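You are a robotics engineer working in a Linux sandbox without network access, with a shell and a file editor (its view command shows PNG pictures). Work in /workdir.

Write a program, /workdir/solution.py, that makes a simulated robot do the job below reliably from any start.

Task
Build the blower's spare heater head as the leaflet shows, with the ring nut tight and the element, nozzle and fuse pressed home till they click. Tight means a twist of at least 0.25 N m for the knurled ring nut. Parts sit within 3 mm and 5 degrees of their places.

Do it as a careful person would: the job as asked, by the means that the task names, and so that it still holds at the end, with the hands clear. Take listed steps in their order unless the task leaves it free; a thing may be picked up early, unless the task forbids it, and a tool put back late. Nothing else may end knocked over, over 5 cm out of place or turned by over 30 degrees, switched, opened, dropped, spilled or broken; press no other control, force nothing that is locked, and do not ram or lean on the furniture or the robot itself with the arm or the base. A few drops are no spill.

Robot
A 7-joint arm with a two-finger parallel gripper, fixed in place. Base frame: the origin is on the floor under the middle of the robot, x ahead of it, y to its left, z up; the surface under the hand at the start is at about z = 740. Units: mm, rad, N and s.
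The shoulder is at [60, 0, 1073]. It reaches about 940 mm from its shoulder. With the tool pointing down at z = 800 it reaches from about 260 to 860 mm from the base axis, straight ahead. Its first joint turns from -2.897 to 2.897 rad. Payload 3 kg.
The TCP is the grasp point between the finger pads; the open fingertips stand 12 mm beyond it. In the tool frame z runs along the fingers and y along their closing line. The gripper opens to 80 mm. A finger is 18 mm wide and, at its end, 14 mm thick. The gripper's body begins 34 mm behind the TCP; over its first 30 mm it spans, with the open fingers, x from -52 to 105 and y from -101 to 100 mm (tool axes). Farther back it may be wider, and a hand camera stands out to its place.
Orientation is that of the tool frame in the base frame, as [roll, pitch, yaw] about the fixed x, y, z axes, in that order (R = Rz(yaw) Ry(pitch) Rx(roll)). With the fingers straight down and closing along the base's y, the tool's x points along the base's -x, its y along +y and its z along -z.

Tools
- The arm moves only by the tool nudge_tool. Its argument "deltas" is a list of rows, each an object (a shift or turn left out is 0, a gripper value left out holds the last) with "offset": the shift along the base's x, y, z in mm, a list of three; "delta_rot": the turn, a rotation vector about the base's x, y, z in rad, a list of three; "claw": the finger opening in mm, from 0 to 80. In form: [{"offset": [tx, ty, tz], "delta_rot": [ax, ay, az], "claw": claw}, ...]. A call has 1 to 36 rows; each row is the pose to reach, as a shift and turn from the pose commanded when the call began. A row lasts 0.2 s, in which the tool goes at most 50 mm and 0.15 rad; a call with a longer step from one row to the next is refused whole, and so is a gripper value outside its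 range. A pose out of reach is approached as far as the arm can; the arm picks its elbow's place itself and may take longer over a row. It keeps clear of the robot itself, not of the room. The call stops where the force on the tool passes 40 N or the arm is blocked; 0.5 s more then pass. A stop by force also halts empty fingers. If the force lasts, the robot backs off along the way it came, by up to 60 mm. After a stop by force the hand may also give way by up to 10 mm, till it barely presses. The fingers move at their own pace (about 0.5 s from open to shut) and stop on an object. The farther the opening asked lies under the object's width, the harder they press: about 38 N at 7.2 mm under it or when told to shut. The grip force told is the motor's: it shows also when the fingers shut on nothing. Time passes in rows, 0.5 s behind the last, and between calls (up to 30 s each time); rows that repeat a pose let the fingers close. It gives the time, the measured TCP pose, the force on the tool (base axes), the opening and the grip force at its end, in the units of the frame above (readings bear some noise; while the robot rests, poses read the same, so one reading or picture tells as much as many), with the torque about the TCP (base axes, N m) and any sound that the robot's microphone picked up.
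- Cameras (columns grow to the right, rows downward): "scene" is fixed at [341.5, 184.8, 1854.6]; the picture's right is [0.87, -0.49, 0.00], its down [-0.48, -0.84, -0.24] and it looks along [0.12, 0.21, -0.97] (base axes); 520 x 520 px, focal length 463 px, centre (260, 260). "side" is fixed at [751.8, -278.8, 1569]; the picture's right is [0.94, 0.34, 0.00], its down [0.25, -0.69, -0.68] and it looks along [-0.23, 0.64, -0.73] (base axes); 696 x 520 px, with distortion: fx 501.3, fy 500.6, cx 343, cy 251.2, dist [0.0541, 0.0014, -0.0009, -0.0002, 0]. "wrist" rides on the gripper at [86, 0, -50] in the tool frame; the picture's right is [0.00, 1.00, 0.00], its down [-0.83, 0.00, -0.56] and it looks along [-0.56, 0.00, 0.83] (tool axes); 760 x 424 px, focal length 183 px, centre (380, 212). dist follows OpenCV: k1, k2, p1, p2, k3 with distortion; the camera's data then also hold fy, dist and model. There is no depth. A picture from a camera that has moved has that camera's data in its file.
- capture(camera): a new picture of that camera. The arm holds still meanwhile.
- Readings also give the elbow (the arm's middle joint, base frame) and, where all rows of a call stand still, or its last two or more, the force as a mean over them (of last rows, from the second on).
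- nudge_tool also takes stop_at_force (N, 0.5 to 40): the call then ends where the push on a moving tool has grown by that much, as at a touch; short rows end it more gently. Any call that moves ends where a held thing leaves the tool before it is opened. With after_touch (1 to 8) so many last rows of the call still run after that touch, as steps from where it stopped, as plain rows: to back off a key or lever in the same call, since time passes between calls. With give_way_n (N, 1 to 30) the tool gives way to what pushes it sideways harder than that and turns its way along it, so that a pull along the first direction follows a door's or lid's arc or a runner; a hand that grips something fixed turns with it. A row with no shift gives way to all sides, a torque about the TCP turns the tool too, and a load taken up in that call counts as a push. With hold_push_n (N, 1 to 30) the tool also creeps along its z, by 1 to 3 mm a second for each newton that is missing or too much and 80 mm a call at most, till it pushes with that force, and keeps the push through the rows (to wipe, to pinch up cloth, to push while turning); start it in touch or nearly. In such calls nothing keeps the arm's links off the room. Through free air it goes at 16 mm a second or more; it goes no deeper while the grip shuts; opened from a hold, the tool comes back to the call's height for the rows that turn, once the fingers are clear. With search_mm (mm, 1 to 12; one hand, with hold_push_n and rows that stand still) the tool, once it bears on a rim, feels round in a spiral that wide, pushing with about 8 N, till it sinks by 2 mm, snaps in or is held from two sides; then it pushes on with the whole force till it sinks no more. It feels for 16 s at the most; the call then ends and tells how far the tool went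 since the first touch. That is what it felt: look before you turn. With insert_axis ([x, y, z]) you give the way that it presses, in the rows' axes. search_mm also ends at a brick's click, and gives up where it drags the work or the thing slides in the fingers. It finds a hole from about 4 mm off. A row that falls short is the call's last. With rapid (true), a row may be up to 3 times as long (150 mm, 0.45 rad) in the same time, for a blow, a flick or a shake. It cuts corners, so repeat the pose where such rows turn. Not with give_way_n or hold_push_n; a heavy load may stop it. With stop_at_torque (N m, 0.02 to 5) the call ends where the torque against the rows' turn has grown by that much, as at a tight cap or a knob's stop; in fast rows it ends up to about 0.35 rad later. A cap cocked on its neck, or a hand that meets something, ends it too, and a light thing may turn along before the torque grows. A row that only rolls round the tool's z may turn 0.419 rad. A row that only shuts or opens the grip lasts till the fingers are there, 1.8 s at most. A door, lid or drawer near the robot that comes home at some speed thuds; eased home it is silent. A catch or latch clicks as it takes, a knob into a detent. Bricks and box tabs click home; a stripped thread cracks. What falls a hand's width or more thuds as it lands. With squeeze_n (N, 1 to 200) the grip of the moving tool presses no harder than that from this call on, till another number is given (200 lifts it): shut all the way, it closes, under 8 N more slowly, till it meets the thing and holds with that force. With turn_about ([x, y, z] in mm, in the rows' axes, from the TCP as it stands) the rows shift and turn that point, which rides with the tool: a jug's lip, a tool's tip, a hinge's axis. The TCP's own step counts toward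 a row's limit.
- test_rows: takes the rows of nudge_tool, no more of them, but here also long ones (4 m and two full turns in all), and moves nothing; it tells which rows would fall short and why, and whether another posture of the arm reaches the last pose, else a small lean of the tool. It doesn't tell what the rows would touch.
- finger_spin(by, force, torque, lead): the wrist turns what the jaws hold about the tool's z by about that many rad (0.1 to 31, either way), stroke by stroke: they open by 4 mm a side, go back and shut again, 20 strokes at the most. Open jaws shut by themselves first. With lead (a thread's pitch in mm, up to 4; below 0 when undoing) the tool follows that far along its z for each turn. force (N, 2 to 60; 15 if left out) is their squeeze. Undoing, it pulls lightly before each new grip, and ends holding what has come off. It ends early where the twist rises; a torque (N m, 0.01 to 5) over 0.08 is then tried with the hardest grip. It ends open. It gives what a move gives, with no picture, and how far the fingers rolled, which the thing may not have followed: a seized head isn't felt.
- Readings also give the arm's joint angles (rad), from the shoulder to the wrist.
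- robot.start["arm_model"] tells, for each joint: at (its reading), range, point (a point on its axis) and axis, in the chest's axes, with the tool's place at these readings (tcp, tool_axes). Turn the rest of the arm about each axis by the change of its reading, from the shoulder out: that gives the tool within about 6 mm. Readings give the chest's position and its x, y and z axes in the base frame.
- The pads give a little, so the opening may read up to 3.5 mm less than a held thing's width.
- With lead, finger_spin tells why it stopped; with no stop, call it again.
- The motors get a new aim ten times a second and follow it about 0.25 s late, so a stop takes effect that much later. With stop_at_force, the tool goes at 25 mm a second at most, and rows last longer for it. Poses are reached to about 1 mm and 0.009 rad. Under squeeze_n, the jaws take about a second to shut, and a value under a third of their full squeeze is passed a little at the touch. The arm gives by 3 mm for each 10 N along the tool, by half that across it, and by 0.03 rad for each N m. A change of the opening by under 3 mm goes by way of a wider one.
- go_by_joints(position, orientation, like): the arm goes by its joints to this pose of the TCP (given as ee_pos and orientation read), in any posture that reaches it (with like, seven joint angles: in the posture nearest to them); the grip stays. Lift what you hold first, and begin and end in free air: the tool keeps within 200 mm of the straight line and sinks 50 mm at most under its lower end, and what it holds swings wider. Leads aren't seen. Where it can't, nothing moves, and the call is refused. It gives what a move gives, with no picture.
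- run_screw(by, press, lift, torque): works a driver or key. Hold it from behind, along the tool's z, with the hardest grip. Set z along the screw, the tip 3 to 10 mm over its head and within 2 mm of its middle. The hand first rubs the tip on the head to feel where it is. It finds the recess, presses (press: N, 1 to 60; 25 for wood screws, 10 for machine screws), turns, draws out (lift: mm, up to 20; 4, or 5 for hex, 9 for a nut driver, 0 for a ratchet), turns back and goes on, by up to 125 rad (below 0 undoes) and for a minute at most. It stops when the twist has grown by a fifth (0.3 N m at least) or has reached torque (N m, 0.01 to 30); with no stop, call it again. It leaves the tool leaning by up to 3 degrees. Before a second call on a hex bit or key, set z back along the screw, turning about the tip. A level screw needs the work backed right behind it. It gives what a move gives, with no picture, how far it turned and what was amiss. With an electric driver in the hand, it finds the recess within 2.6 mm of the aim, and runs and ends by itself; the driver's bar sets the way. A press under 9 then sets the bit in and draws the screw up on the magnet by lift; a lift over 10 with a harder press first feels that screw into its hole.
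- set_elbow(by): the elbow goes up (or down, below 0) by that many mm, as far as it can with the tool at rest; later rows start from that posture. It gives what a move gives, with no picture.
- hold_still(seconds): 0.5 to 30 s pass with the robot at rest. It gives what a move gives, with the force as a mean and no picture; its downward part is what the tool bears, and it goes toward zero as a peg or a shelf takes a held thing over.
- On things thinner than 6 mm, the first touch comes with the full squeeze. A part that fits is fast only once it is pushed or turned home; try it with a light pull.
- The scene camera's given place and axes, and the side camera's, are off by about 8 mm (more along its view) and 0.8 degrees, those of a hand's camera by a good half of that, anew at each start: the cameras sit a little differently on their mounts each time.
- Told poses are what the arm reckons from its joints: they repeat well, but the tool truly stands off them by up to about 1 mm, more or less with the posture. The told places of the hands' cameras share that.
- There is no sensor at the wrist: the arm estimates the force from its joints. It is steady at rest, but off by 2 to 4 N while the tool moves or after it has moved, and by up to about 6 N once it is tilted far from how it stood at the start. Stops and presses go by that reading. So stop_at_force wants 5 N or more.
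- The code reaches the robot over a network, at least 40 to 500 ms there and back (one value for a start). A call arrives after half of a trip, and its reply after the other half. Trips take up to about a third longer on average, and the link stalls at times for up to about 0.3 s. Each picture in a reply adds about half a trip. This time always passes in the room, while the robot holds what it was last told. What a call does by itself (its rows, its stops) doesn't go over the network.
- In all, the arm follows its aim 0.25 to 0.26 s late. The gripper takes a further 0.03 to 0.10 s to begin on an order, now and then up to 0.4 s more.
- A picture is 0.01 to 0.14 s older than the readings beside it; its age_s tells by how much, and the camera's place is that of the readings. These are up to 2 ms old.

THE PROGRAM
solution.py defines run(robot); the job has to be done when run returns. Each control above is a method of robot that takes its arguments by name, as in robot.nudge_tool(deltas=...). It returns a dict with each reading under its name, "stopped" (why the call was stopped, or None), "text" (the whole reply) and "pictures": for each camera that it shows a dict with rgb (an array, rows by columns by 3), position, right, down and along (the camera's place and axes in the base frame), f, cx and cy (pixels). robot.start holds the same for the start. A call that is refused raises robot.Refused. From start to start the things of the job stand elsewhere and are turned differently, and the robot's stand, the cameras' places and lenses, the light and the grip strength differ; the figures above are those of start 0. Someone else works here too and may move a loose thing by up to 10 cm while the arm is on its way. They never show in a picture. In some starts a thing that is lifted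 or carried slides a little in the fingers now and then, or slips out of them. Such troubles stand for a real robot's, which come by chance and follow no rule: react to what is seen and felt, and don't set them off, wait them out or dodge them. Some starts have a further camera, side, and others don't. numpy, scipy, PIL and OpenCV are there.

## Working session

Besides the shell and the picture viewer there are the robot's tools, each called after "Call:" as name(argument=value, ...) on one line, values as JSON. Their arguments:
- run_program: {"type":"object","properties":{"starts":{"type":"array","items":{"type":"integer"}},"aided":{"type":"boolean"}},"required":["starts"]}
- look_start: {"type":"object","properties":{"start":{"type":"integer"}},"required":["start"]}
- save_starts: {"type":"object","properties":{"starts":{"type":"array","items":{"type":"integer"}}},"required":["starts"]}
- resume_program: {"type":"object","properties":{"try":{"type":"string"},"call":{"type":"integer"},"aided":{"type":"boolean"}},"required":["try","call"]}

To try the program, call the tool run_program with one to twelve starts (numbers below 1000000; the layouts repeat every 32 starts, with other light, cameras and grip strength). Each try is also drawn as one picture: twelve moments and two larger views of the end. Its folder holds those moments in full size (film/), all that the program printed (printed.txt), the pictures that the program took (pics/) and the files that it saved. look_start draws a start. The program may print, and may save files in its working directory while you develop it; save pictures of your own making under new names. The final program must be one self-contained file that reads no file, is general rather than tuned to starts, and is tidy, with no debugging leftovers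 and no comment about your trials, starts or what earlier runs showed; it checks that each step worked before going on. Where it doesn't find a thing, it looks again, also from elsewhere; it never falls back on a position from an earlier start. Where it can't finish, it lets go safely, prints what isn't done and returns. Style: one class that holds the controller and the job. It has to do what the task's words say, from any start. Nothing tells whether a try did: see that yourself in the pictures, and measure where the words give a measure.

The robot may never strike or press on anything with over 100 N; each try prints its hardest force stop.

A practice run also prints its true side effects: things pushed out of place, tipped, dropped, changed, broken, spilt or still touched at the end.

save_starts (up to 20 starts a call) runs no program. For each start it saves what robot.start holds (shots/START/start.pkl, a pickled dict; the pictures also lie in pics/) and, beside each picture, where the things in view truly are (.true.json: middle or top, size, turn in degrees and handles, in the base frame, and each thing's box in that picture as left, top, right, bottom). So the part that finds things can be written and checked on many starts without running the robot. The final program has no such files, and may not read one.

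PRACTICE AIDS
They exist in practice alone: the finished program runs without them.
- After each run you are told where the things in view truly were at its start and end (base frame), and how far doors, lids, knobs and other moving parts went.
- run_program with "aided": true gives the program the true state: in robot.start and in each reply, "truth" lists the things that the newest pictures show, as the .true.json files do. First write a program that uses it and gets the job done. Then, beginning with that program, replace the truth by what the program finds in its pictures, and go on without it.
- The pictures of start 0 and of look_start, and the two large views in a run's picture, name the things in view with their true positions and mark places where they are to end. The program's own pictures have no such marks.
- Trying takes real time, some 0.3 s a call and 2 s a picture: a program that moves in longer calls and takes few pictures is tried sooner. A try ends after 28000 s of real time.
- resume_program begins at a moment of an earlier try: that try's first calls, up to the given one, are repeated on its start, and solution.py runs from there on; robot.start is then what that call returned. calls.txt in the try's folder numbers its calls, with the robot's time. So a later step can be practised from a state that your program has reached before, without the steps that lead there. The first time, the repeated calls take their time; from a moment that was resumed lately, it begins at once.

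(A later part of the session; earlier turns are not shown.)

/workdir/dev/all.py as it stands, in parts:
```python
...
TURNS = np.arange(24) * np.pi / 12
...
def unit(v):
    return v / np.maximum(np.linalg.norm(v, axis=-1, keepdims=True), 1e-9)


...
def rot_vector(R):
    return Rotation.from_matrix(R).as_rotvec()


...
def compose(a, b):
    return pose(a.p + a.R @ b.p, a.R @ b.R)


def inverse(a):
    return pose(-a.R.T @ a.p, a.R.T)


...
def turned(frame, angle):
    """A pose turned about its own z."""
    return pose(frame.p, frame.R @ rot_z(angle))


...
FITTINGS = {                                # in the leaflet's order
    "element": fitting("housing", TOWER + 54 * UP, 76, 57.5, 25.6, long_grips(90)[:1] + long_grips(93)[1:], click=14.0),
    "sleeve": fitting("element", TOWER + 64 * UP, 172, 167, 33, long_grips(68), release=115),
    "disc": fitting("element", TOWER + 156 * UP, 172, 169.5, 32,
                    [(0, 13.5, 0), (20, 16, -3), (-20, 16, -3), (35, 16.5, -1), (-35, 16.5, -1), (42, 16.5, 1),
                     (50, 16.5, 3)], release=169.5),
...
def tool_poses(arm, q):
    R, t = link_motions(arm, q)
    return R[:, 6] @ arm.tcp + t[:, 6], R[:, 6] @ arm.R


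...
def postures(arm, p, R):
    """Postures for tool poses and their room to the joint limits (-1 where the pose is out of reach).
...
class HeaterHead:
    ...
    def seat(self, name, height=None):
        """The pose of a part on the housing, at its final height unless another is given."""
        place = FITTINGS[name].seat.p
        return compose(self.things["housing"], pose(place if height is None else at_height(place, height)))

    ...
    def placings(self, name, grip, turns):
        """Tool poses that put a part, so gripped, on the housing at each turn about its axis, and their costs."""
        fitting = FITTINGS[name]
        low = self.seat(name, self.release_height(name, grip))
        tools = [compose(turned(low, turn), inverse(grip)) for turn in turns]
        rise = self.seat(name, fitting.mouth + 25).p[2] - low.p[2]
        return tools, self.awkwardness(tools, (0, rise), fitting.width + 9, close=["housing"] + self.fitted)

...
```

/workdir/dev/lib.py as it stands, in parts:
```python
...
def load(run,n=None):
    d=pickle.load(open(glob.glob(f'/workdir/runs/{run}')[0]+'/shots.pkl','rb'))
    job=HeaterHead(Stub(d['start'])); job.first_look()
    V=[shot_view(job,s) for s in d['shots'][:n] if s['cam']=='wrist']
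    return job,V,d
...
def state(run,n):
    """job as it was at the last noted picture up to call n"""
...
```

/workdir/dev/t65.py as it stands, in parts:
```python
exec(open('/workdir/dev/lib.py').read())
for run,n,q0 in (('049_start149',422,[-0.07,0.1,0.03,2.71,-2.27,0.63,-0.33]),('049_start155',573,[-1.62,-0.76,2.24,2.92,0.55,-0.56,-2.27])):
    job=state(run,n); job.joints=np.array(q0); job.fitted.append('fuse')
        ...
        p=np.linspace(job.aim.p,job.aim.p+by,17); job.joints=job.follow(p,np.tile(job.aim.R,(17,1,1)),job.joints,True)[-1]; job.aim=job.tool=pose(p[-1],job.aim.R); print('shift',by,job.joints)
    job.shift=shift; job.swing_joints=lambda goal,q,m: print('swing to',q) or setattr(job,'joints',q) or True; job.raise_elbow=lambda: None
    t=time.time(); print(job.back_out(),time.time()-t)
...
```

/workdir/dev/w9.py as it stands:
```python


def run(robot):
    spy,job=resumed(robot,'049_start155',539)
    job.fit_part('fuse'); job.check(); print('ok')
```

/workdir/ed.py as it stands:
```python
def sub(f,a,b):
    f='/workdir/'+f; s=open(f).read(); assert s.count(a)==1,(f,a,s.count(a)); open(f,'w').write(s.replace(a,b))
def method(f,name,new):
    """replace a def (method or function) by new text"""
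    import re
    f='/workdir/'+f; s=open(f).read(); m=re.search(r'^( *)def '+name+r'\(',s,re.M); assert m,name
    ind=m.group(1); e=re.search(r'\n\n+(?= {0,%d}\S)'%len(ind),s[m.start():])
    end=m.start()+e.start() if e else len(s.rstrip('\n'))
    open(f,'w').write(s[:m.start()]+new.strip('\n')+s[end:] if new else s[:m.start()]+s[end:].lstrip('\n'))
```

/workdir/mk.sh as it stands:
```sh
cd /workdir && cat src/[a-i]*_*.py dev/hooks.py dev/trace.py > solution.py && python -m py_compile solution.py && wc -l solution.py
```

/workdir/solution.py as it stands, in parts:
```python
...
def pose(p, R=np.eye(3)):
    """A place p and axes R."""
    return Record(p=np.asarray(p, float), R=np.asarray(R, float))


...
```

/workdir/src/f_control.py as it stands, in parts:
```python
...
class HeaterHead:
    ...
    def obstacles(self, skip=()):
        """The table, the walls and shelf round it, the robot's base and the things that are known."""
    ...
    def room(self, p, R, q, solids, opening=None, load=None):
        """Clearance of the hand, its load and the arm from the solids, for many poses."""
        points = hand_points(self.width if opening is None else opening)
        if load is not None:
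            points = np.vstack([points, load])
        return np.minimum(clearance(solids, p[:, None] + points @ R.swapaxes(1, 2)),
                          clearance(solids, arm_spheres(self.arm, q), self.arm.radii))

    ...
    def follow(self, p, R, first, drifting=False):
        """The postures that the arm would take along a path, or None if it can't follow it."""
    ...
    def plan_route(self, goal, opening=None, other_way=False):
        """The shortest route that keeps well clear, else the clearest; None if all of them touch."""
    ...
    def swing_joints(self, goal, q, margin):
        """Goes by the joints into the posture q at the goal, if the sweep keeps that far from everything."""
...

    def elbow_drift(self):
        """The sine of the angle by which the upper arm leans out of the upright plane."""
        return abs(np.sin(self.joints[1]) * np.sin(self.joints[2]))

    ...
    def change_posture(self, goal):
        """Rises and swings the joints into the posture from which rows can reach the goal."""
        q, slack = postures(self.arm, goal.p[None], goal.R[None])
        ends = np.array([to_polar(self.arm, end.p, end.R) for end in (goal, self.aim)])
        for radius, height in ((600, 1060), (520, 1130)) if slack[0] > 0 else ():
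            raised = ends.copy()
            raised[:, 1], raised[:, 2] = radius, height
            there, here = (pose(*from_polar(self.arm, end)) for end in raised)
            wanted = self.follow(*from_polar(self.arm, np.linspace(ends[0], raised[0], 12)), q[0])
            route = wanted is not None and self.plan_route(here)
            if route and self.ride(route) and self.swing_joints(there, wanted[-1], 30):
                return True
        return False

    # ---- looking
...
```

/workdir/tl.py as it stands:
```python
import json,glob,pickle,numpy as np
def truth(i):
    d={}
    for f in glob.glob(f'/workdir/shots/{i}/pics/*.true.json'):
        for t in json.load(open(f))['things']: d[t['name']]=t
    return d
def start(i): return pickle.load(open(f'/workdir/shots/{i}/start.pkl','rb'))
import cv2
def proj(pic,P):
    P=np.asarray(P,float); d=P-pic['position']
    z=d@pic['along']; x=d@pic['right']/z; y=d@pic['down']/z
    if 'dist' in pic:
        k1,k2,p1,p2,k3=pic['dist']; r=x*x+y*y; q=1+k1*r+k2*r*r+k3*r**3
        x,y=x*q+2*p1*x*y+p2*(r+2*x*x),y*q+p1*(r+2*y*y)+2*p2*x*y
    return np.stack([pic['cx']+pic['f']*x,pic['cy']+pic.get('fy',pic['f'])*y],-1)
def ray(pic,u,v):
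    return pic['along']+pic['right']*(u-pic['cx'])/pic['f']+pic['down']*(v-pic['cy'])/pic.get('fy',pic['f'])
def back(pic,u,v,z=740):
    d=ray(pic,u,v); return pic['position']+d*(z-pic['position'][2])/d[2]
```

```bash
cd /workdir && cat > dev/t66.py <<'E'
exec(open('/workdir/dev/lib.py').read())
for run,n,q0 in (('049_start155',539,[-0.02,0.62,-0.01,1.9,1.94,0.45,0.79]),('049_start151',389,[0.05,0.77,0.04,1.64,1.54,0.52,1.06])):
    job=state(run,n); job.joints=np.array(q0); job.opening=0.
    print(job.arm.range.T)
    def ride(r,o=None):
        p,R=np.array([a.p for a in r]),np.array([a.R for a in r]); job.joints=job.follow(p,R,job.joints)[-1]; job.aim=job.tool=r[-1]; print('ride',len(r),job.joints); return True
    def swing_(goal,q,m):
        sw=np.linspace(job.joints,q,30); p,R=tool_poses(job.arm,sw); d=unit(p[-1]-p[0]); t=np.clip((p-p[0])@d,0,np.linalg.norm(p[-1]-p[0]))
        print('swing to',q,'off line',np.linalg.norm(p-p[0]-t[:,None]*d,axis=1).max().round(),'sink',(min(p[0,2],p[-1,2])-p[:,2].min()).round(),'room',job.room(p,R,sw,job.obstacles(),load=job.load()).min().round(), 'minR',np.linalg.norm((p-job.arm.shoulder)[:,:2],axis=1).min().round()); return False
    job.ride=ride; job.swing_joints=swing_
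    turns=TURNS
    tools,cost=job.placings('fuse',job.grip,turns); cost+=0.25*np.array([np.linalg.norm(rot_vector(tool.R@job.aim.R.T)) for tool in tools])
    print(cost)
    for k in np.argsort(cost)[:2]:
        job.joints=np.array(q0); job.aim=job.tool=state(run,n).tool
        goal=compose(turned(job.seat('fuse',FITTINGS['fuse'].mouth+32),turns[k]),inverse(job.grip))
        print('goal',goal.p,postures(job.arm,goal.p[None],goal.R[None]), job.plan_route(goal) is not None, job.plan_route(goal,other_way=True) is not None)
        job.change_posture(goal)
E
python3 dev/t66.py; sed -n '198,222p' runs/049_start151/log.txt | cut -c1-200
```

```text
[[-2.86 -1.73 -2.86  0.1  -2.86 -0.58 -3.65]
 [ 2.86  1.73  2.86  3.04  2.86  3.12  2.08]]
[ inf  inf  inf  inf  inf  inf 0.63 0.59 0.55 0.51 0.47 0.46 0.49  inf  inf  inf  inf  inf  inf  inf  inf  inf  inf  inf]
goal [459.67  28.73 854.93] (array([[ 0.14,  0.03,  0.05,  2.77, -2.14,  0.65, -0.37]]), array([0.27])) False False
ride 8 [-0.01 -0.   -0.    2.27  1.4   0.41  1.39]
swing to [ 0.1  -0.   -0.    2.27 -1.35  0.49 -1.37] off line 10.0 sink 8.0 room 40.0 minR 594.0
ride 4 [-0.04 -0.35  0.    2.5   1.15  0.47  1.66]
swing to [ 0.14 -0.34 -0.01  2.48 -1.14  0.56 -1.6 ] off line 15.0 sink 12.0 room 40.0 minR 512.0
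goal [459.79  28.89 854.93] (array([[ 0.22,  0.06,  0.04,  2.74, -1.77,  0.75, -0.44]]), array([0.3])) False False
ride 8 [-0.01 -0.   -0.    2.27  1.4   0.41  1.39]
swing to [ 0.19  0.04 -0.    2.2  -1.2   0.76 -1.28] off line 36.0 sink 26.0 room 40.0 minR 580.0
ride 4 [-0.04 -0.35  0.    2.5   1.15  0.47  1.66]
swing to [ 0.24 -0.29 -0.01  2.4  -1.08  0.85 -1.42] off line 39.0 sink 30.0 room 40.0 minR 501.0
[[-2.86 -1.73 -2.86  0.1  -2.86 -0.58 -3.65]
 [ 2.86  1.73  2.86  3.04  2.86  3.12  2.08]]
[ inf  inf  inf  inf  inf 0.77 0.68 0.59 0.54 0.5  0.46 0.42 0.38 0.34  inf  inf  inf  inf  inf  inf  inf  inf  inf  inf]
goal [466.6  401.87 854.7 ] (array([[ 0.87,  0.38, -0.01,  2.26, -1.84,  0.61, -0.65]]), array([0.78])) False True
ride 9 [ 0.06  0.01 -0.    2.25  1.32  0.57  1.34]
swing to [ 0.85  0.01  0.    2.24 -1.29  0.61 -1.32] off line 26.0 sink 24.0 room 40.0 minR 579.0
ride 4 [ 0.03 -0.33 -0.    2.46  1.13  0.64  1.53]
swing to [ 0.89 -0.32 -0.    2.45 -1.13  0.68 -1.51] off line 29.0 sink 28.0 room 40.0 minR 500.0
goal [466.6  401.87 854.7 ] (array([[ 0.93,  0.41, -0.  ,  2.21, -1.52,  0.77, -0.7 ]]), array([0.83])) False True
ride 9 [ 0.06  0.01 -0.    2.25  1.32  0.57  1.34]
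swing to [ 0.93  0.07  0.01  2.15 -1.15  0.88 -1.23] off line 38.0 sink 38.0 room 26.0 minR 568.0
ride 4 [ 0.03 -0.33 -0.    2.46  1.13  0.64  1.53]
swing to [ 0.98 -0.25  0.    2.35 -1.05  0.96 -1.35] off line 42.0 sink 42.0 room 40.0 minR 491.0
 389  904.8 take fuse True c0.4 w14.8 q[0.05 0.77 0.04 1.64 1.54 0.52 1.06]
 390  911.5 swing_joints False q[0.04 0.01 0.02 2.25 1.31 0.57 1.34]
 391  913.9 swing_joints False q[ 0.01 -0.33  0.02  2.46  1.14  0.64  1.53]
 391  913.9 change_posture False q[ 0.01 -0.33  0.02  2.46  1.14  0.64  1.53]
 393  932.3 swing_joints False q[ 0.27  0.45  0.61  2.28 -1.93  0.81 -0.72]
   >> 394 933.9 ['out of reach, approached as far as the arm can: row 1']
 394  933.9 raise_elbow 0.61 -> q[ 0.48  0.4   0.4   2.27 -1.89  0.74 -0.69]
 396  935.4 measure_grip None w14.8 [-27.89   0.    23.17] ax50.28 -> [-27.74   0.    23.37] ax50.22 near 0.65/21 best 0.65 n8  fuse [466.9 401.8 838.5] y-41.9 t0.2 
 396  935.4 confirm True housing [483.7 357.8 778.5] y123.2 t0.0 d[ 0.16 -0.13  0.01] sup 0.57/76 
 396  935.4 line_up [466.87 401.78 740.45] q[ 0.48  0.4   0.4   2.27 -1.89  0.74 -0.69]
 398  940.3 sink True to 56.2 foot [ 0.01 -0.22 56.18] off [ 0.01 -0.22] lag [ 0.  -0.3  0.1] c2
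 399  942.5 sink True to 52.2 foot [ 0.01 -0.12 52.38] off [ 0.01 -0.12] lag [ 0.  -0.2  0.3] c2
 400  944.4 sink True to 48.4 foot [ 0.51 -0.32 48.48] off [ 0.51 -0.32] lag [ 0.5 -0.4  0.4] c2
 401  946.6 sink True to 44.5 foot [-0.29 -0.22 44.38] off [-0.29 -0.22] lag [-0.  -0.5  0.3] c2
 402  948.8 sink True to 40.4 foot [-0.09 -0.02 40.08] off [-0.09 -0.02] lag [ 0.1 -0.4  0. ] c2
 403  950.8 sink True to 36.1 foot [ 0.01  0.08 36.38] off [0.01 0.08] lag [ 0.2 -0.3  0.3] c2
 404  952.4 sink True to 35.0 foot [ 0.11 -0.02 34.38] off [ 0.11 -0.02] lag [ 0.3 -0.4 -0.3] c2
 404  952.4 feed True
   >> 407 956.5 ['heard: snap']
 408  957.9 press True z 808.3 foot [-0.71  0.36 31.58] c3
 413  964.1 confirm True housing [483.7 358.  778.5] y123.2 t0.0 d[0.02 0.19 0.01] sup 0.58/118 
 413  964.1 confirm True fuse [466.6 402.1 791.5] y123.2 t0.0 d[-0.24  0.33  0.  ] sup 0.66/36 
 413  964.1 insert fuse True c3
 413  964.1 swing_joints False q[ 0.52  0.42  0.36  2.26 -1.9   0.73 -0.67]
 415  972.4 swing_joints True q[ 0.52  0.06  0.12  2.7  -0.72  0.35 -1.39]
```

```bash
cd /workdir && python3 - <<'E'
from ed import *
sub('src/f_control.py','''            if route and self.ride(route) and self.swing_joints(there, wanted[-1], 30):
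                return True
        return False
''','''            if route and self.ride(route) and (self.swing_joints(there, wanted[-1], 30) or (
                    self.swing_halfway(wanted[-1]) and self.swing_joints(there, wanted[-1], 30))):
                return True
        return False
''')
sub('src/f_control.py','''    def elbow_drift(self):
''','''    def swing_halfway(self, q):
        """Goes by the joints half of the way to the posture q."""
        halfway = (self.joints + q) / 2
        p, R = tool_poses(self.arm, halfway[None])
        return self.swing_joints(pose(p[0], R[0]), halfway, 30)

    def elbow_drift(self):
''')
E
sh mk.sh && cat dev/resume.py dev/w9.py >> solution.py && python3 -m py_compile solution.py
```

```text
2314 solution.py
```

Call:
resume_program(try="049_start155", call=539)

```text
start 155: the program ran to its end; ended at 1150 s after 45 calls; force stops 0; side effects: none; picture: runs/051_start155/film.png
truly, at the start (base frame, mm): heater housing middle [485.0, -13.0, 778.0], turned 134.0 degrees; mica sleeve middle [550.0, 383.0, 794.0], turned 100.0 degrees; diffuser disc middle [615.0, 130.0, 746.0], turned -142.0 degrees; ribbed guard middle [691.0, -478.0, 809.0], turned 81.0 degrees; heating element middle [614.0, 274.0, 810.0], turned -95.0 degrees; knurled ring nut middle [416.0, -178.0, 750.0], turned 152.0 degrees; copper nozzle middle [678.0, -199.0, 766.0], turned -83.0 degrees; thermal fuse middle [737.0, -8.0, 760.0], turned -142.0 degrees; element board middle [573.0, 327.0, 757.0], turned -95.0 degrees
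truly, at the end (base frame, mm): heater housing middle [485.0, -13.0, 778.0], turned 134.0 degrees; ribbed guard middle [503.0, -16.0, 876.0], turned 80.0 degrees; knurled ring nut middle [503.0, -16.0, 814.0], turned -136.0 degrees; copper nozzle middle [503.0, -16.0, 947.0], turned -77.0 degrees; thermal fuse middle [460.0, 28.0, 791.0], turned 83.0 degrees; element board middle [573.0, 327.0, 757.0], turned -95.0 degrees
ok
```

```bash
cd /workdir && cut -c1-220 runs/051_start155/log.txt | head -60
```

```text
   >> 541 REFUSED go_by_joints it found no way there; nothing moved
 541 1057.3 swing_joints False q[-0.02 -0.01 -0.    2.28  1.4   0.41  1.39]
 542 1061.5 swing_joints True q[ 0.02 -0.    0.02  2.27  0.02  0.45  0.02]
 543 1065.5 swing_joints True q[ 0.07  0.    0.04  2.26 -1.34  0.5  -1.37]
 543 1065.5 change_posture True q[ 0.07  0.    0.04  2.26 -1.34  0.5  -1.37]
 543 1065.5 back_out False [ 658.38   42.92 1060.  ] q[ 0.07  0.    0.04  2.26 -1.34  0.5  -1.37]
 543 1065.5 travel FAILED [459.67  28.73 854.93] gap 286.6 q[ 0.07  0.    0.04  2.26 -1.34  0.5  -1.37]
 545 1072.7 measure_grip None w15.0 [-27.36  -0.01  24.04] ax49.90 -> [-27.34  -0.01  24.12] ax50.00 near 0.47/25 best 0.47 n8  fuse [ 659.4   42.7 1043.6] y-61.2 t0.2 
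 547 1079.5 swing_joints True q[-0.07 -0.25  0.01  2.45  0.26  1.07 -2.18]
 551 1090.2 swing_joints True q[-0.05 -0.33  0.01  2.83  0.01  0.64  0.07]
 553 1091.3 inspect housing [484.8 -11.9 778.7] y134.3 t0.0 sup 0.51 
 555 1102.6 swing_joints True q[ 0.3   0.29  0.04  2.37 -0.75  1.2  -0.41]
 557 1103.8 measure_grip None w15.0 [-27.34  -0.01  24.12] ax50.00 -> [-27.16  -0.    24.44] ax50.00 near 0.63/26 best 0.70 n8  fuse [459.7  28.1 838.6] y-135.6 t0.2 
 557 1103.8 confirm True housing [485.3 -11.8 778.7] y134.2 t0.0 d[ 0.48  0.11 -0.01] sup 0.55/61 
 557 1103.8 line_up [460.45  28.21 740.67] q[ 0.3   0.29  0.04  2.37 -0.75  1.2  -0.41]
 559 1107.8 sink True to 56.3 foot [ 0.21  0.02 55.62] off [0.21 0.02] lag [ 0.1  0.  -0.6] c2
 560 1109.7 sink True to 51.6 foot [ 0.21  0.22 52.52] off [0.21 0.22] lag [0.1 0.2 0.3] c2
 561 1111.5 sink True to 48.5 foot [-0.18  0.18 48.02] off [-0.18  0.18] lag [-0.2  0.3 -0.2] c2
 562 1113.4 sink True to 44.0 foot [-0.47 -0.28 44.02] off [-0.47 -0.28] lag [-0.6 -0.2 -0.2] c2
 563 1115.3 sink True to 40.0 foot [-0.47  0.02 40.12] off [-0.47  0.02] lag [-0.8 -0.  -0.1] c2
 564 1117.2 sink True to 36.1 foot [ 0.13  0.22 36.32] off [0.13 0.22] lag [-0.4  0.2  0.1] c2
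 565 1118.5 sink True to 35.0 foot [ 0.13  0.12 35.42] off [0.13 0.12] lag [-0.4  0.2  0.6] c2
 565 1118.5 feed True
   >> 569 1122.8 ['heard: snap']
 570 1123.9 press True z 807.5 foot [-0.2   0.49 30.32] c3
 575 1129.5 confirm True housing [485.2 -11.8 778.7] y134.1 t0.0 d[-0.13 -0.05 -0.01] sup 0.53/91 
 575 1129.5 confirm True fuse [460.2  28.1 791.7] y134.2 t0.0 d[-0.26 -0.12 -0.  ] sup 0.61/36 
 575 1129.5 insert fuse True c3
 577 1138.4 swing_joints True q[-0.07 -0.25  0.01  2.45  0.25  1.07 -2.17]
 581 1148.5 swing_joints True q[-0.06 -0.33  0.01  2.83  0.01  0.64  0.08]
 583 1149.7 inspect housing [485.6 -11.6 778.7] y133.7 t0.0 sup 0.43 
 583 1149.7 height_of nut 63.2
 583 1149.7 height_of nozzle 180.5
 583 1149.7 height_of fuse 29.7
```

```bash
cd /workdir && cat src/*.py > solution.py && python3 -m py_compile solution.py && awk 'length>120' solution.py | wc -l && grep -c '^class ' solution.py && grep -n -i -E "truth|pickle|open\(|debug|trial run|start [0-9]" solution.py | head; cp solution.py dev/final_v2.py; wc -l solution.py
```

```text
0
1
2218 solution.py
```

Call:
run_program(starts=[158,159,160,161,162,163,164,165,181,187])

```text
start 158: the program ran to its end; ended at 858 s after 439 calls; force stops 0; side effects: none; picture: runs/052_start158/film.png
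truly, at the start (base frame, mm): heater housing middle [618.0, 460.0, 778.0], turned 38.0 degrees; mica sleeve middle [535.0, 591.0, 785.0], turned -167.0 degrees; diffuser disc middle [416.0, 368.0, 746.0], turned 169.0 degrees; ribbed guard middle [867.0, 222.0, 809.0], turned -119.0 degrees; heating element middle [455.0, 677.0, 810.0], turned -44.0 degrees; knurled ring nut middle [763.0, 67.0, 755.0], turned 144.0 degrees; copper nozzle middle [769.0, 295.0, 766.0], turned 18.0 degrees; thermal fuse middle [952.0, 92.0, 769.0], turned 39.0 degrees
truly, at the end (base frame, mm): heater housing middle [549.0, 403.0, 778.0], turned 25.0 degrees; mica sleeve middle [540.0, 387.0, 849.0], turned -172.0 degrees; diffuser disc middle [539.0, 387.0, 902.0], turned 162.0 degrees; ribbed guard middle [540.0, 387.0, 876.0], turned -125.0 degrees; heating element middle [539.0, 387.0, 853.0], turned -155.0 degrees; knurled ring nut middle [539.0, 387.0, 814.0], turned 97.0 degrees; copper nozzle middle [540.0, 388.0, 947.0], turned 31.0 degrees; thermal fuse middle [595.0, 413.0, 791.0], turned 157.0 degrees; element board middle [388.0, 679.0, 757.0], turned -44.0 degrees
The heater head is built.

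start 159: the program ran to its end; ended at 965 s after 508 calls; force stops 0; side effects: none; picture: runs/052_start159/film.png
truly, at the start (base frame, mm): heater housing middle [633.0, 463.0, 778.0], turned -142.0 degrees; mica sleeve middle [480.0, 678.0, 785.0], turned 99.0 degrees; diffuser disc middle [327.0, 343.0, 746.0], turned 138.0 degrees; ribbed guard middle [557.0, 350.0, 800.0], turned -43.0 degrees; heating element middle [320.0, 635.0, 810.0], turned -27.0 degrees; knurled ring nut middle [551.0, 216.0, 750.0], turned -62.0 degrees; copper nozzle middle [689.0, 303.0, 766.0], turned 50.0 degrees; thermal fuse middle [497.0, 319.0, 760.0], turned 14.0 degrees; element board middle [254.0, 618.0, 757.0], turned -27.0 degrees
truly, at the end (base frame, mm): heater housing middle [634.0, 464.0, 778.0], turned -142.0 degrees; mica sleeve middle [639.0, 481.0, 849.0], turned 93.0 degrees; diffuser disc middle [639.0, 481.0, 902.0], turned 143.0 degrees; ribbed guard middle [639.0, 481.0, 876.0], turned -49.0 degrees; heating element middle [639.0, 481.0, 853.0], turned 39.0 degrees; knurled ring nut middle [639.0, 481.0, 814.0], turned -39.0 degrees; copper nozzle middle [639.0, 481.0, 947.0], turned 59.0 degrees; thermal fuse middle [590.0, 443.0, 791.0], turned 80.0 degrees; element board middle [254.0, 618.0, 757.0], turned -27.0 degrees; heater leaflet middle [544.0, 839.0, 873.0], turned -46.0 degrees; guard board middle [808.0, 106.0, 755.0], turned -47.0 degrees
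Something has come loose: pressing the element home again.
Looking for the disc.
Something has come loose: pressing the element home again.
The heater head is built.

start 160: the program ran to its end; ended at 799 s after 410 calls; force stops 0; side effects: none; picture: runs/052_start160/film.png
truly, at the start (base frame, mm): heater housing middle [380.0, 400.0, 778.0], turned 171.0 degrees; mica sleeve middle [521.0, 562.0, 785.0], turned -46.0 degrees; diffuser disc middle [225.0, 752.0, 746.0], turned 144.0 degrees; ribbed guard middle [828.0, 168.0, 809.0], turned 18.0 degrees; heating element middle [371.0, 623.0, 810.0], turned -45.0 degrees; knurled ring nut middle [575.0, 199.0, 750.0], turned -120.0 degrees; copper nozzle middle [535.0, 344.0, 766.0], turned -54.0 degrees; thermal fuse middle [815.0, 72.0, 769.0], turned -15.0 degrees; element board middle [304.0, 626.0, 757.0], turned -45.0 degrees
truly, at the end (base frame, mm): heater housing middle [380.0, 400.0, 778.0], turned 171.0 degrees; mica sleeve middle [397.0, 408.0, 849.0], turned -40.0 degrees; diffuser disc middle [396.0, 408.0, 902.0], turned 136.0 degrees; ribbed guard middle [396.0, 408.0, 876.0], turned 23.0 degrees; heating element middle [396.0, 407.0, 853.0], turned -10.0 degrees; knurled ring nut middle [396.0, 407.0, 814.0], turned -127.0 degrees; copper nozzle middle [396.0, 408.0, 947.0], turned -47.0 degrees; thermal fuse middle [335.0, 417.0, 791.0], turned -9.0 degrees; element board middle [304.0, 626.0, 757.0], turned -45.0 degrees
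The heater head is built.

start 161: the program ran to its end; ended at 716 s after 409 calls; force stops 0; side effects: none; picture: runs/052_start161/film.png
truly, at the start (base frame, mm): heater housing middle [549.0, 154.0, 778.0], turned -178.0 degrees; mica sleeve middle [551.0, 264.0, 785.0], turned -81.0 degrees; diffuser disc middle [533.0, 483.0, 755.0], turned 172.0 degrees; ribbed guard middle [508.0, -103.0, 800.0], turned -165.0 degrees; heating element middle [624.0, 360.0, 810.0], turned -82.0 degrees; knurled ring nut middle [589.0, -41.0, 750.0], turned 79.0 degrees; copper nozzle middle [469.0, -295.0, 766.0], turned -73.0 degrees; thermal fuse middle [474.0, 18.0, 760.0], turned -76.0 degrees; element board middle [572.0, 403.0, 757.0], turned -82.0 degrees
truly, at the end (base frame, mm): heater housing middle [548.0, 155.0, 778.0], turned -177.0 degrees; mica sleeve middle [563.0, 166.0, 849.0], turned -79.0 degrees; diffuser disc middle [563.0, 166.0, 902.0], turned 173.0 degrees; ribbed guard middle [562.0, 166.0, 876.0], turned -162.0 degrees; heating element middle [562.0, 165.0, 853.0], turned -177.0 degrees; knurled ring nut middle [562.0, 165.0, 814.0], turned 63.0 degrees; copper nozzle middle [563.0, 166.0, 947.0], turned -71.0 degrees; thermal fuse middle [501.0, 162.0, 791.0], turned -73.0 degrees; element board middle [572.0, 403.0, 757.0], turned -82.0 degrees
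The heater head is built.

start 162: the program ran to its end; ended at 1127 s after 502 calls; force stops 0; side effects: none; picture: runs/052_start162/film.png
truly, at the start (base frame, mm): heater housing middle [601.0, 425.0, 778.0], turned 44.0 degrees; mica sleeve middle [244.0, 744.0, 794.0], turned -92.0 degrees; diffuser disc middle [303.0, 566.0, 755.0], turned -160.0 degrees; ribbed guard middle [648.0, 314.0, 769.0], turned -134.0 degrees; heating element middle [385.0, 671.0, 810.0], turned -57.0 degrees; knurled ring nut middle [593.0, 233.0, 750.0], turned -159.0 degrees; copper nozzle middle [491.0, 287.0, 766.0], turned 127.0 degrees; thermal fuse middle [643.0, 95.0, 760.0], turned -113.0 degrees; element board middle [320.0, 688.0, 757.0], turned -57.0 degrees
truly, at the end (base frame, mm): heater housing middle [565.0, 396.0, 778.0], turned 40.0 degrees; mica sleeve middle [560.0, 378.0, 849.0], turned -98.0 degrees; diffuser disc middle [560.0, 378.0, 902.0], turned -165.0 degrees; ribbed guard middle [560.0, 379.0, 876.0], turned 39.0 degrees; heating element middle [560.0, 379.0, 853.0], turned -140.0 degrees; knurled ring nut middle [560.0, 379.0, 814.0], turned 171.0 degrees; copper nozzle middle [560.0, 379.0, 947.0], turned 136.0 degrees; thermal fuse middle [608.0, 418.0, 791.0], turned -115.0 degrees; guard board middle [762.0, 154.0, 755.0], turned -45.0 degrees; element board middle [320.0, 688.0, 757.0], turned -57.0 degrees
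Looking for the guard.
The heater head is built.

start 163: the program ran to its end; ended at 818 s after 448 calls; force stops 0; side effects: none; picture: runs/052_start163/film.png
truly, at the start (base frame, mm): heater housing middle [425.0, 434.0, 778.0], turned -31.0 degrees; mica sleeve middle [138.0, 779.0, 785.0], turned 60.0 degrees; diffuser disc middle [287.0, 526.0, 746.0], turned -123.0 degrees; ribbed guard middle [710.0, 514.0, 800.0], turned 15.0 degrees; heating element middle [377.0, 715.0, 810.0], turned -58.0 degrees; knurled ring nut middle [605.0, 265.0, 756.0], turned 47.0 degrees; copper nozzle middle [732.0, 180.0, 775.0], turned 168.0 degrees; thermal fuse middle [659.0, 431.0, 760.0], turned -60.0 degrees; element board middle [313.0, 734.0, 757.0], turned -58.0 degrees
truly, at the end (base frame, mm): heater housing middle [425.0, 433.0, 778.0], turned -31.0 degrees; mica sleeve middle [406.0, 432.0, 849.0], turned 58.0 degrees; diffuser disc middle [407.0, 433.0, 902.0], turned -121.0 degrees; ribbed guard middle [407.0, 432.0, 876.0], turned 14.0 degrees; heating element middle [407.0, 433.0, 853.0], turned -31.0 degrees; knurled ring nut middle [407.0, 433.0, 814.0], turned 27.0 degrees; copper nozzle middle [407.0, 433.0, 947.0], turned 167.0 degrees; thermal fuse middle [460.0, 400.0, 791.0], turned 104.0 degrees; guard board middle [742.0, 245.0, 755.0], turned -45.0 degrees; element board middle [313.0, 734.0, 757.0], turned -58.0 degrees
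The heater head is built.

start 164: the program ran to its end; ended at 800 s after 418 calls; force stops 0; side effects: none; picture: runs/052_start164/film.png
truly, at the start (base frame, mm): heater housing middle [527.0, -7.0, 778.0], turned 3.0 degrees; mica sleeve middle [553.0, 380.0, 794.0], turned -139.0 degrees; diffuser disc middle [738.0, 274.0, 746.0], turned 29.0 degrees; ribbed guard middle [678.0, -373.0, 809.0], turned -150.0 degrees; heating element middle [647.0, 257.0, 810.0], turned -87.0 degrees; knurled ring nut middle [677.0, -464.0, 759.0], turned 168.0 degrees; copper nozzle middle [698.0, -86.0, 766.0], turned -57.0 degrees; thermal fuse middle [486.0, -473.0, 760.0], turned -128.0 degrees; guard board middle [633.0, -378.0, 755.0], turned -94.0 degrees
truly, at the end (base frame, mm): heater housing middle [527.0, -7.0, 778.0], turned 2.0 degrees; mica sleeve middle [513.0, -17.0, 849.0], turned -138.0 degrees; diffuser disc middle [513.0, -17.0, 902.0], turned 29.0 degrees; ribbed guard middle [512.0, -17.0, 876.0], turned -148.0 degrees; heating element middle [512.0, -17.0, 853.0], turned -178.0 degrees; knurled ring nut middle [512.0, -17.0, 814.0], turned 151.0 degrees; copper nozzle middle [513.0, -17.0, 947.0], turned -56.0 degrees; thermal fuse middle [574.0, -15.0, 791.0], turned -124.0 degrees; element board middle [599.0, 305.0, 757.0], turned -87.0 degrees
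The heater head is built.

start 165: the program ran to its end; ended at 898 s after 440 calls; force stops 0; side effects: none; picture: runs/052_start165/film.png
truly, at the start (base frame, mm): heater housing middle [307.0, 437.0, 778.0], turned 21.0 degrees; mica sleeve middle [124.0, 747.0, 794.0], turned 20.0 degrees; diffuser disc middle [443.0, 574.0, 746.0], turned -73.0 degrees; ribbed guard middle [551.0, 353.0, 800.0], turned 30.0 degrees; heating element middle [276.0, 752.0, 810.0], turned -13.0 degrees; knurled ring nut middle [824.0, 237.0, 755.0], turned 33.0 degrees; copper nozzle middle [750.0, 316.0, 772.0], turned 160.0 degrees; thermal fuse middle [418.0, 301.0, 760.0], turned 147.0 degrees; guard board middle [672.0, 244.0, 755.0], turned -41.0 degrees
truly, at the end (base frame, mm): heater housing middle [307.0, 436.0, 778.0], turned 18.0 degrees; mica sleeve middle [296.0, 422.0, 849.0], turned 9.0 degrees; diffuser disc middle [296.0, 421.0, 902.0], turned -68.0 degrees; ribbed guard middle [296.0, 422.0, 876.0], turned 34.0 degrees; heating element middle [296.0, 422.0, 853.0], turned 19.0 degrees; knurled ring nut middle [296.0, 422.0, 814.0], turned 1.0 degrees; copper nozzle middle [296.0, 422.0, 947.0], turned 150.0 degrees; thermal fuse middle [355.0, 441.0, 791.0], turned 153.0 degrees; guard board middle [672.0, 244.0, 755.0], turned -41.0 degrees; element board middle [217.0, 720.0, 757.0], turned -13.0 degrees
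The heater head is built.

start 181: the program ran to its end; ended at 823 s after 427 calls; force stops 0; side effects: none; picture: runs/052_start181/film.png
truly, at the start (base frame, mm): heater housing middle [524.0, -48.0, 778.0], turned -159.0 degrees; mica sleeve middle [555.0, 85.0, 785.0], turned 100.0 degrees; diffuser disc middle [742.0, -64.0, 746.0], turned -110.0 degrees; ribbed guard middle [766.0, -332.0, 800.0], turned -146.0 degrees; heating element middle [616.0, 222.0, 810.0], turned -77.0 degrees; knurled ring nut middle [698.0, -435.0, 757.0], turned -177.0 degrees; copper nozzle middle [779.0, -181.0, 766.0], turned -130.0 degrees; thermal fuse middle [585.0, -364.0, 769.0], turned 10.0 degrees; element board middle [561.0, 260.0, 757.0], turned -77.0 degrees
truly, at the end (base frame, mm): heater housing middle [524.0, -47.0, 778.0], turned -159.0 degrees; mica sleeve middle [534.0, -32.0, 849.0], turned 91.0 degrees; diffuser disc middle [534.0, -33.0, 902.0], turned -104.0 degrees; ribbed guard middle [534.0, -33.0, 876.0], turned -140.0 degrees; heating element middle [534.0, -33.0, 853.0], turned -158.0 degrees; knurled ring nut middle [534.0, -33.0, 814.0], turned 175.0 degrees; copper nozzle middle [534.0, -33.0, 947.0], turned -124.0 degrees; thermal fuse middle [477.0, -55.0, 791.0], turned -104.0 degrees; element board middle [561.0, 260.0, 757.0], turned -77.0 degrees
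The heater head is built.

start 187: the program ran to its end; ended at 872 s after 445 calls; force stops 0; side effects: none; picture: runs/052_start187/film.png
truly, at the start (base frame, mm): heater housing middle [485.0, -13.0, 778.0], turned 134.0 degrees; mica sleeve middle [550.0, 383.0, 794.0], turned 100.0 degrees; diffuser disc middle [615.0, 130.0, 746.0], turned -142.0 degrees; ribbed guard middle [691.0, -478.0, 809.0], turned 81.0 degrees; heating element middle [614.0, 274.0, 810.0], turned -95.0 degrees; knurled ring nut middle [416.0, -178.0, 750.0], turned 152.0 degrees; copper nozzle middle [678.0, -199.0, 766.0], turned -83.0 degrees; thermal fuse middle [737.0, -8.0, 760.0], turned -142.0 degrees; guard board middle [630.0, -385.0, 755.0], turned -108.0 degrees
truly, at the end (base frame, mm): heater housing middle [485.0, -13.0, 778.0], turned 134.0 degrees; mica sleeve middle [502.0, -17.0, 849.0], turned 101.0 degrees; diffuser disc middle [503.0, -17.0, 902.0], turned -143.0 degrees; ribbed guard middle [502.0, -16.0, 876.0], turned 81.0 degrees; heating element middle [503.0, -17.0, 853.0], turned -46.0 degrees; knurled ring nut middle [503.0, -17.0, 814.0], turned 134.0 degrees; copper nozzle middle [503.0, -16.0, 947.0], turned -81.0 degrees; thermal fuse middle [460.0, 28.0, 791.0], turned 82.0 degrees; element board middle [573.0, 327.0, 757.0], turned -95.0 degrees
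The heater head is built.
```

View /workdir/runs/052_start158/film.png

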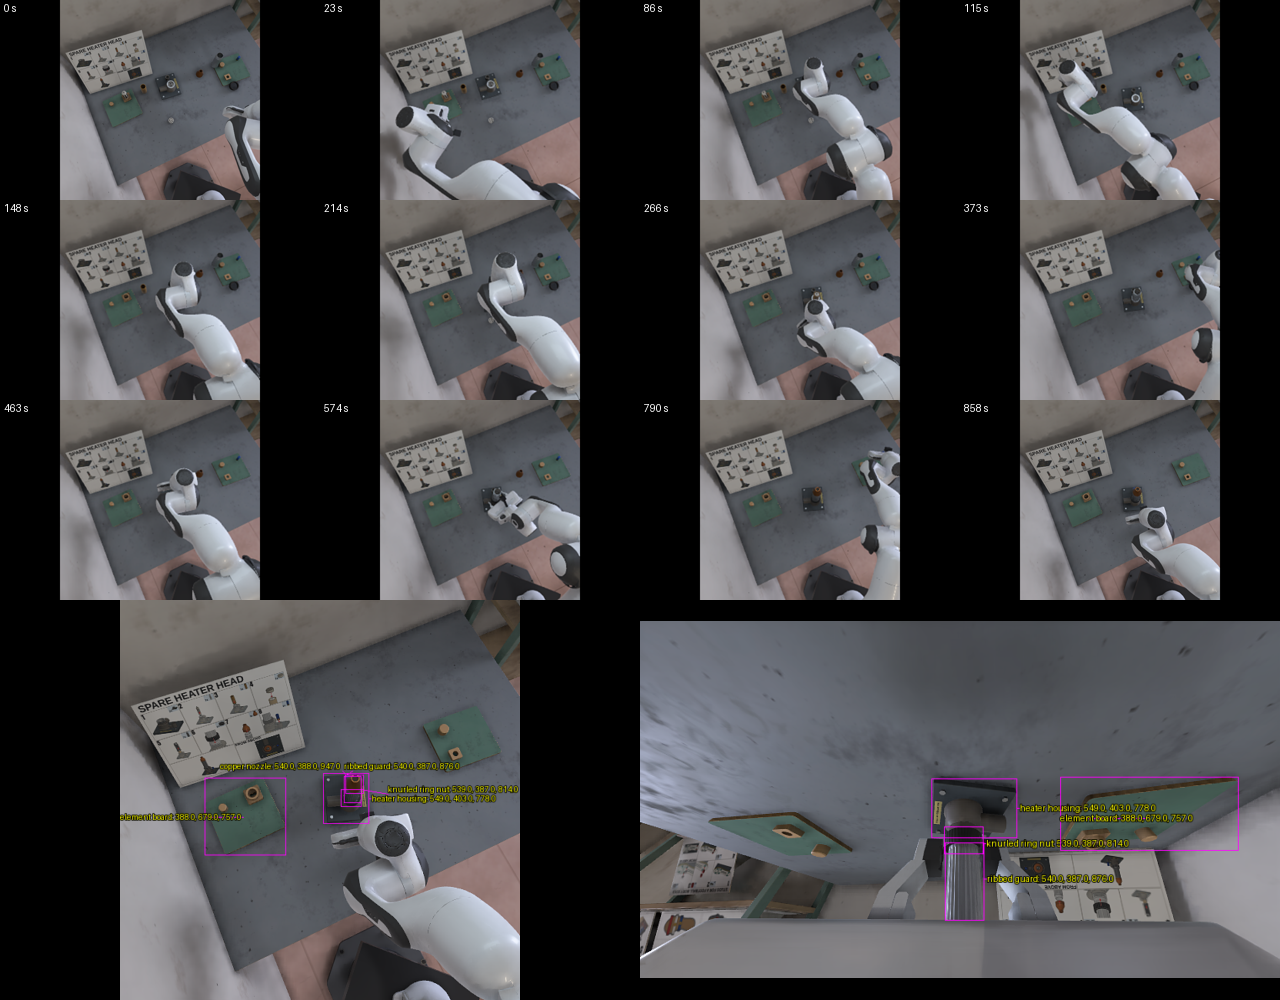

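View /workdir/runs/052_start159/film.png

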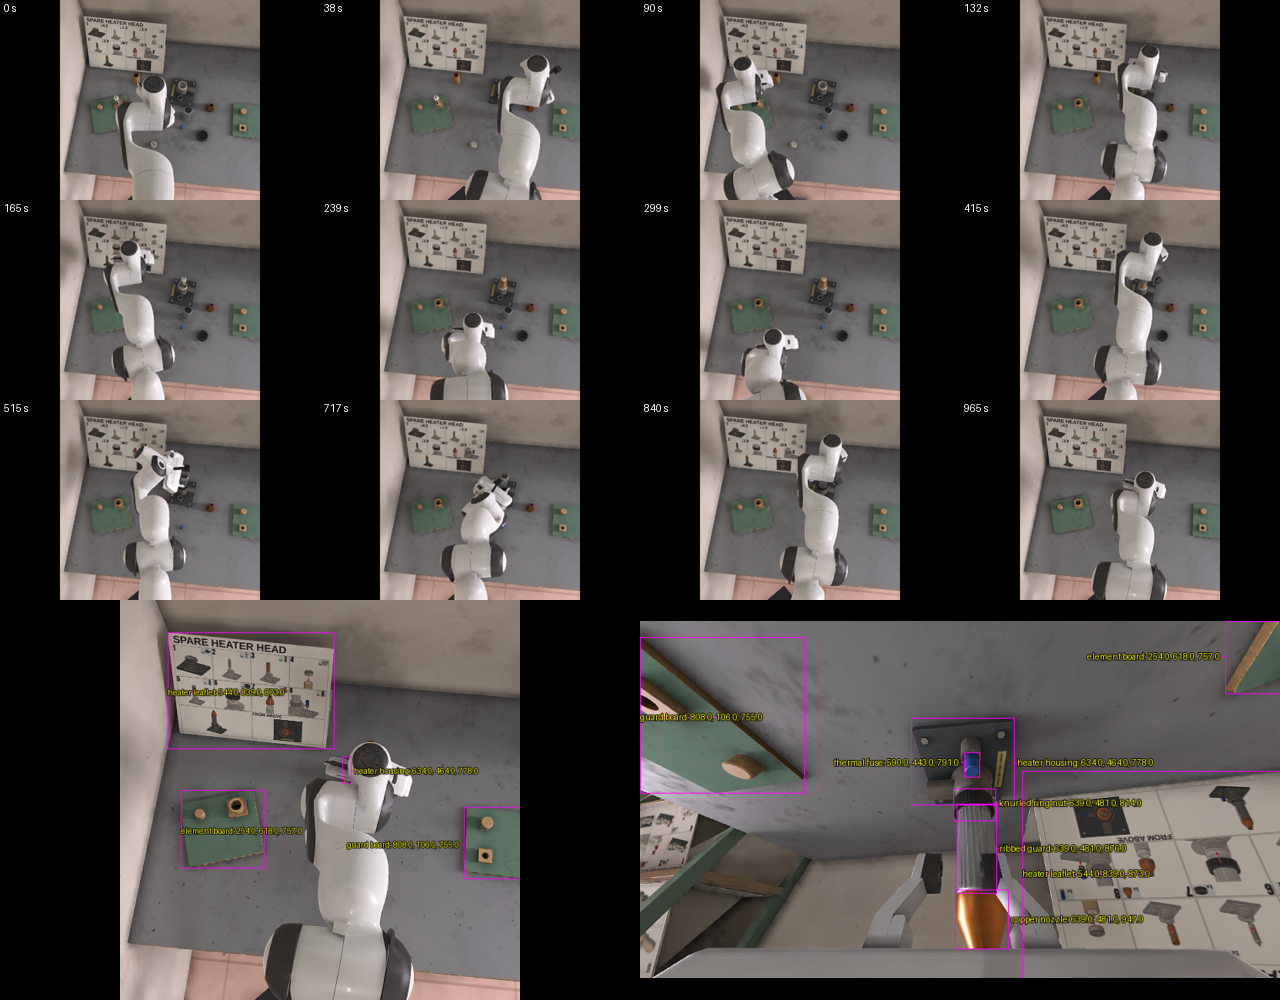

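```bash
cd /workdir; ls runs/052_start159 runs/052_start159/film; for s in 158 159 160 161 162 163 164 165 181 187; do echo "== $s"; cat runs/052_start$s/printed.txt; done; head -5 runs/052_start159/calls.txt
```

```text
runs/052_start159:
calls.txt
film
film.png
pics
printed.txt
solution.py

runs/052_start159/film:
00_0s.png
01_38s.png
02_90s.png
03_132s.png
04_165s.png
05_239s.png
06_299s.png
07_415s.png
08_515s.png
09_717s.png
10_840s.png
11_965s.png
== 158
The heater head is built.
== 159
Something has come loose: pressing the element home again.
Looking for the disc.
Something has come loose: pressing the element home again.
The heater head is built.
== 160
The heater head is built.
== 161
The heater head is built.
== 162
Looking for the guard.
The heater head is built.
== 163
The heater head is built.
== 164
The heater head is built.
== 165
The heater head is built.
== 181
The heater head is built.
== 187
The heater head is built.
1 5.7 s nudge_tool
2 7.1 s go_by_joints
3 8.4 s hold_still
4 8.7 s capture
5 12.0 s nudge_tool
```

```bash
cd /workdir && sh mk.sh && python3 -m py_compile solution.py
```

```text
2314 solution.py
```

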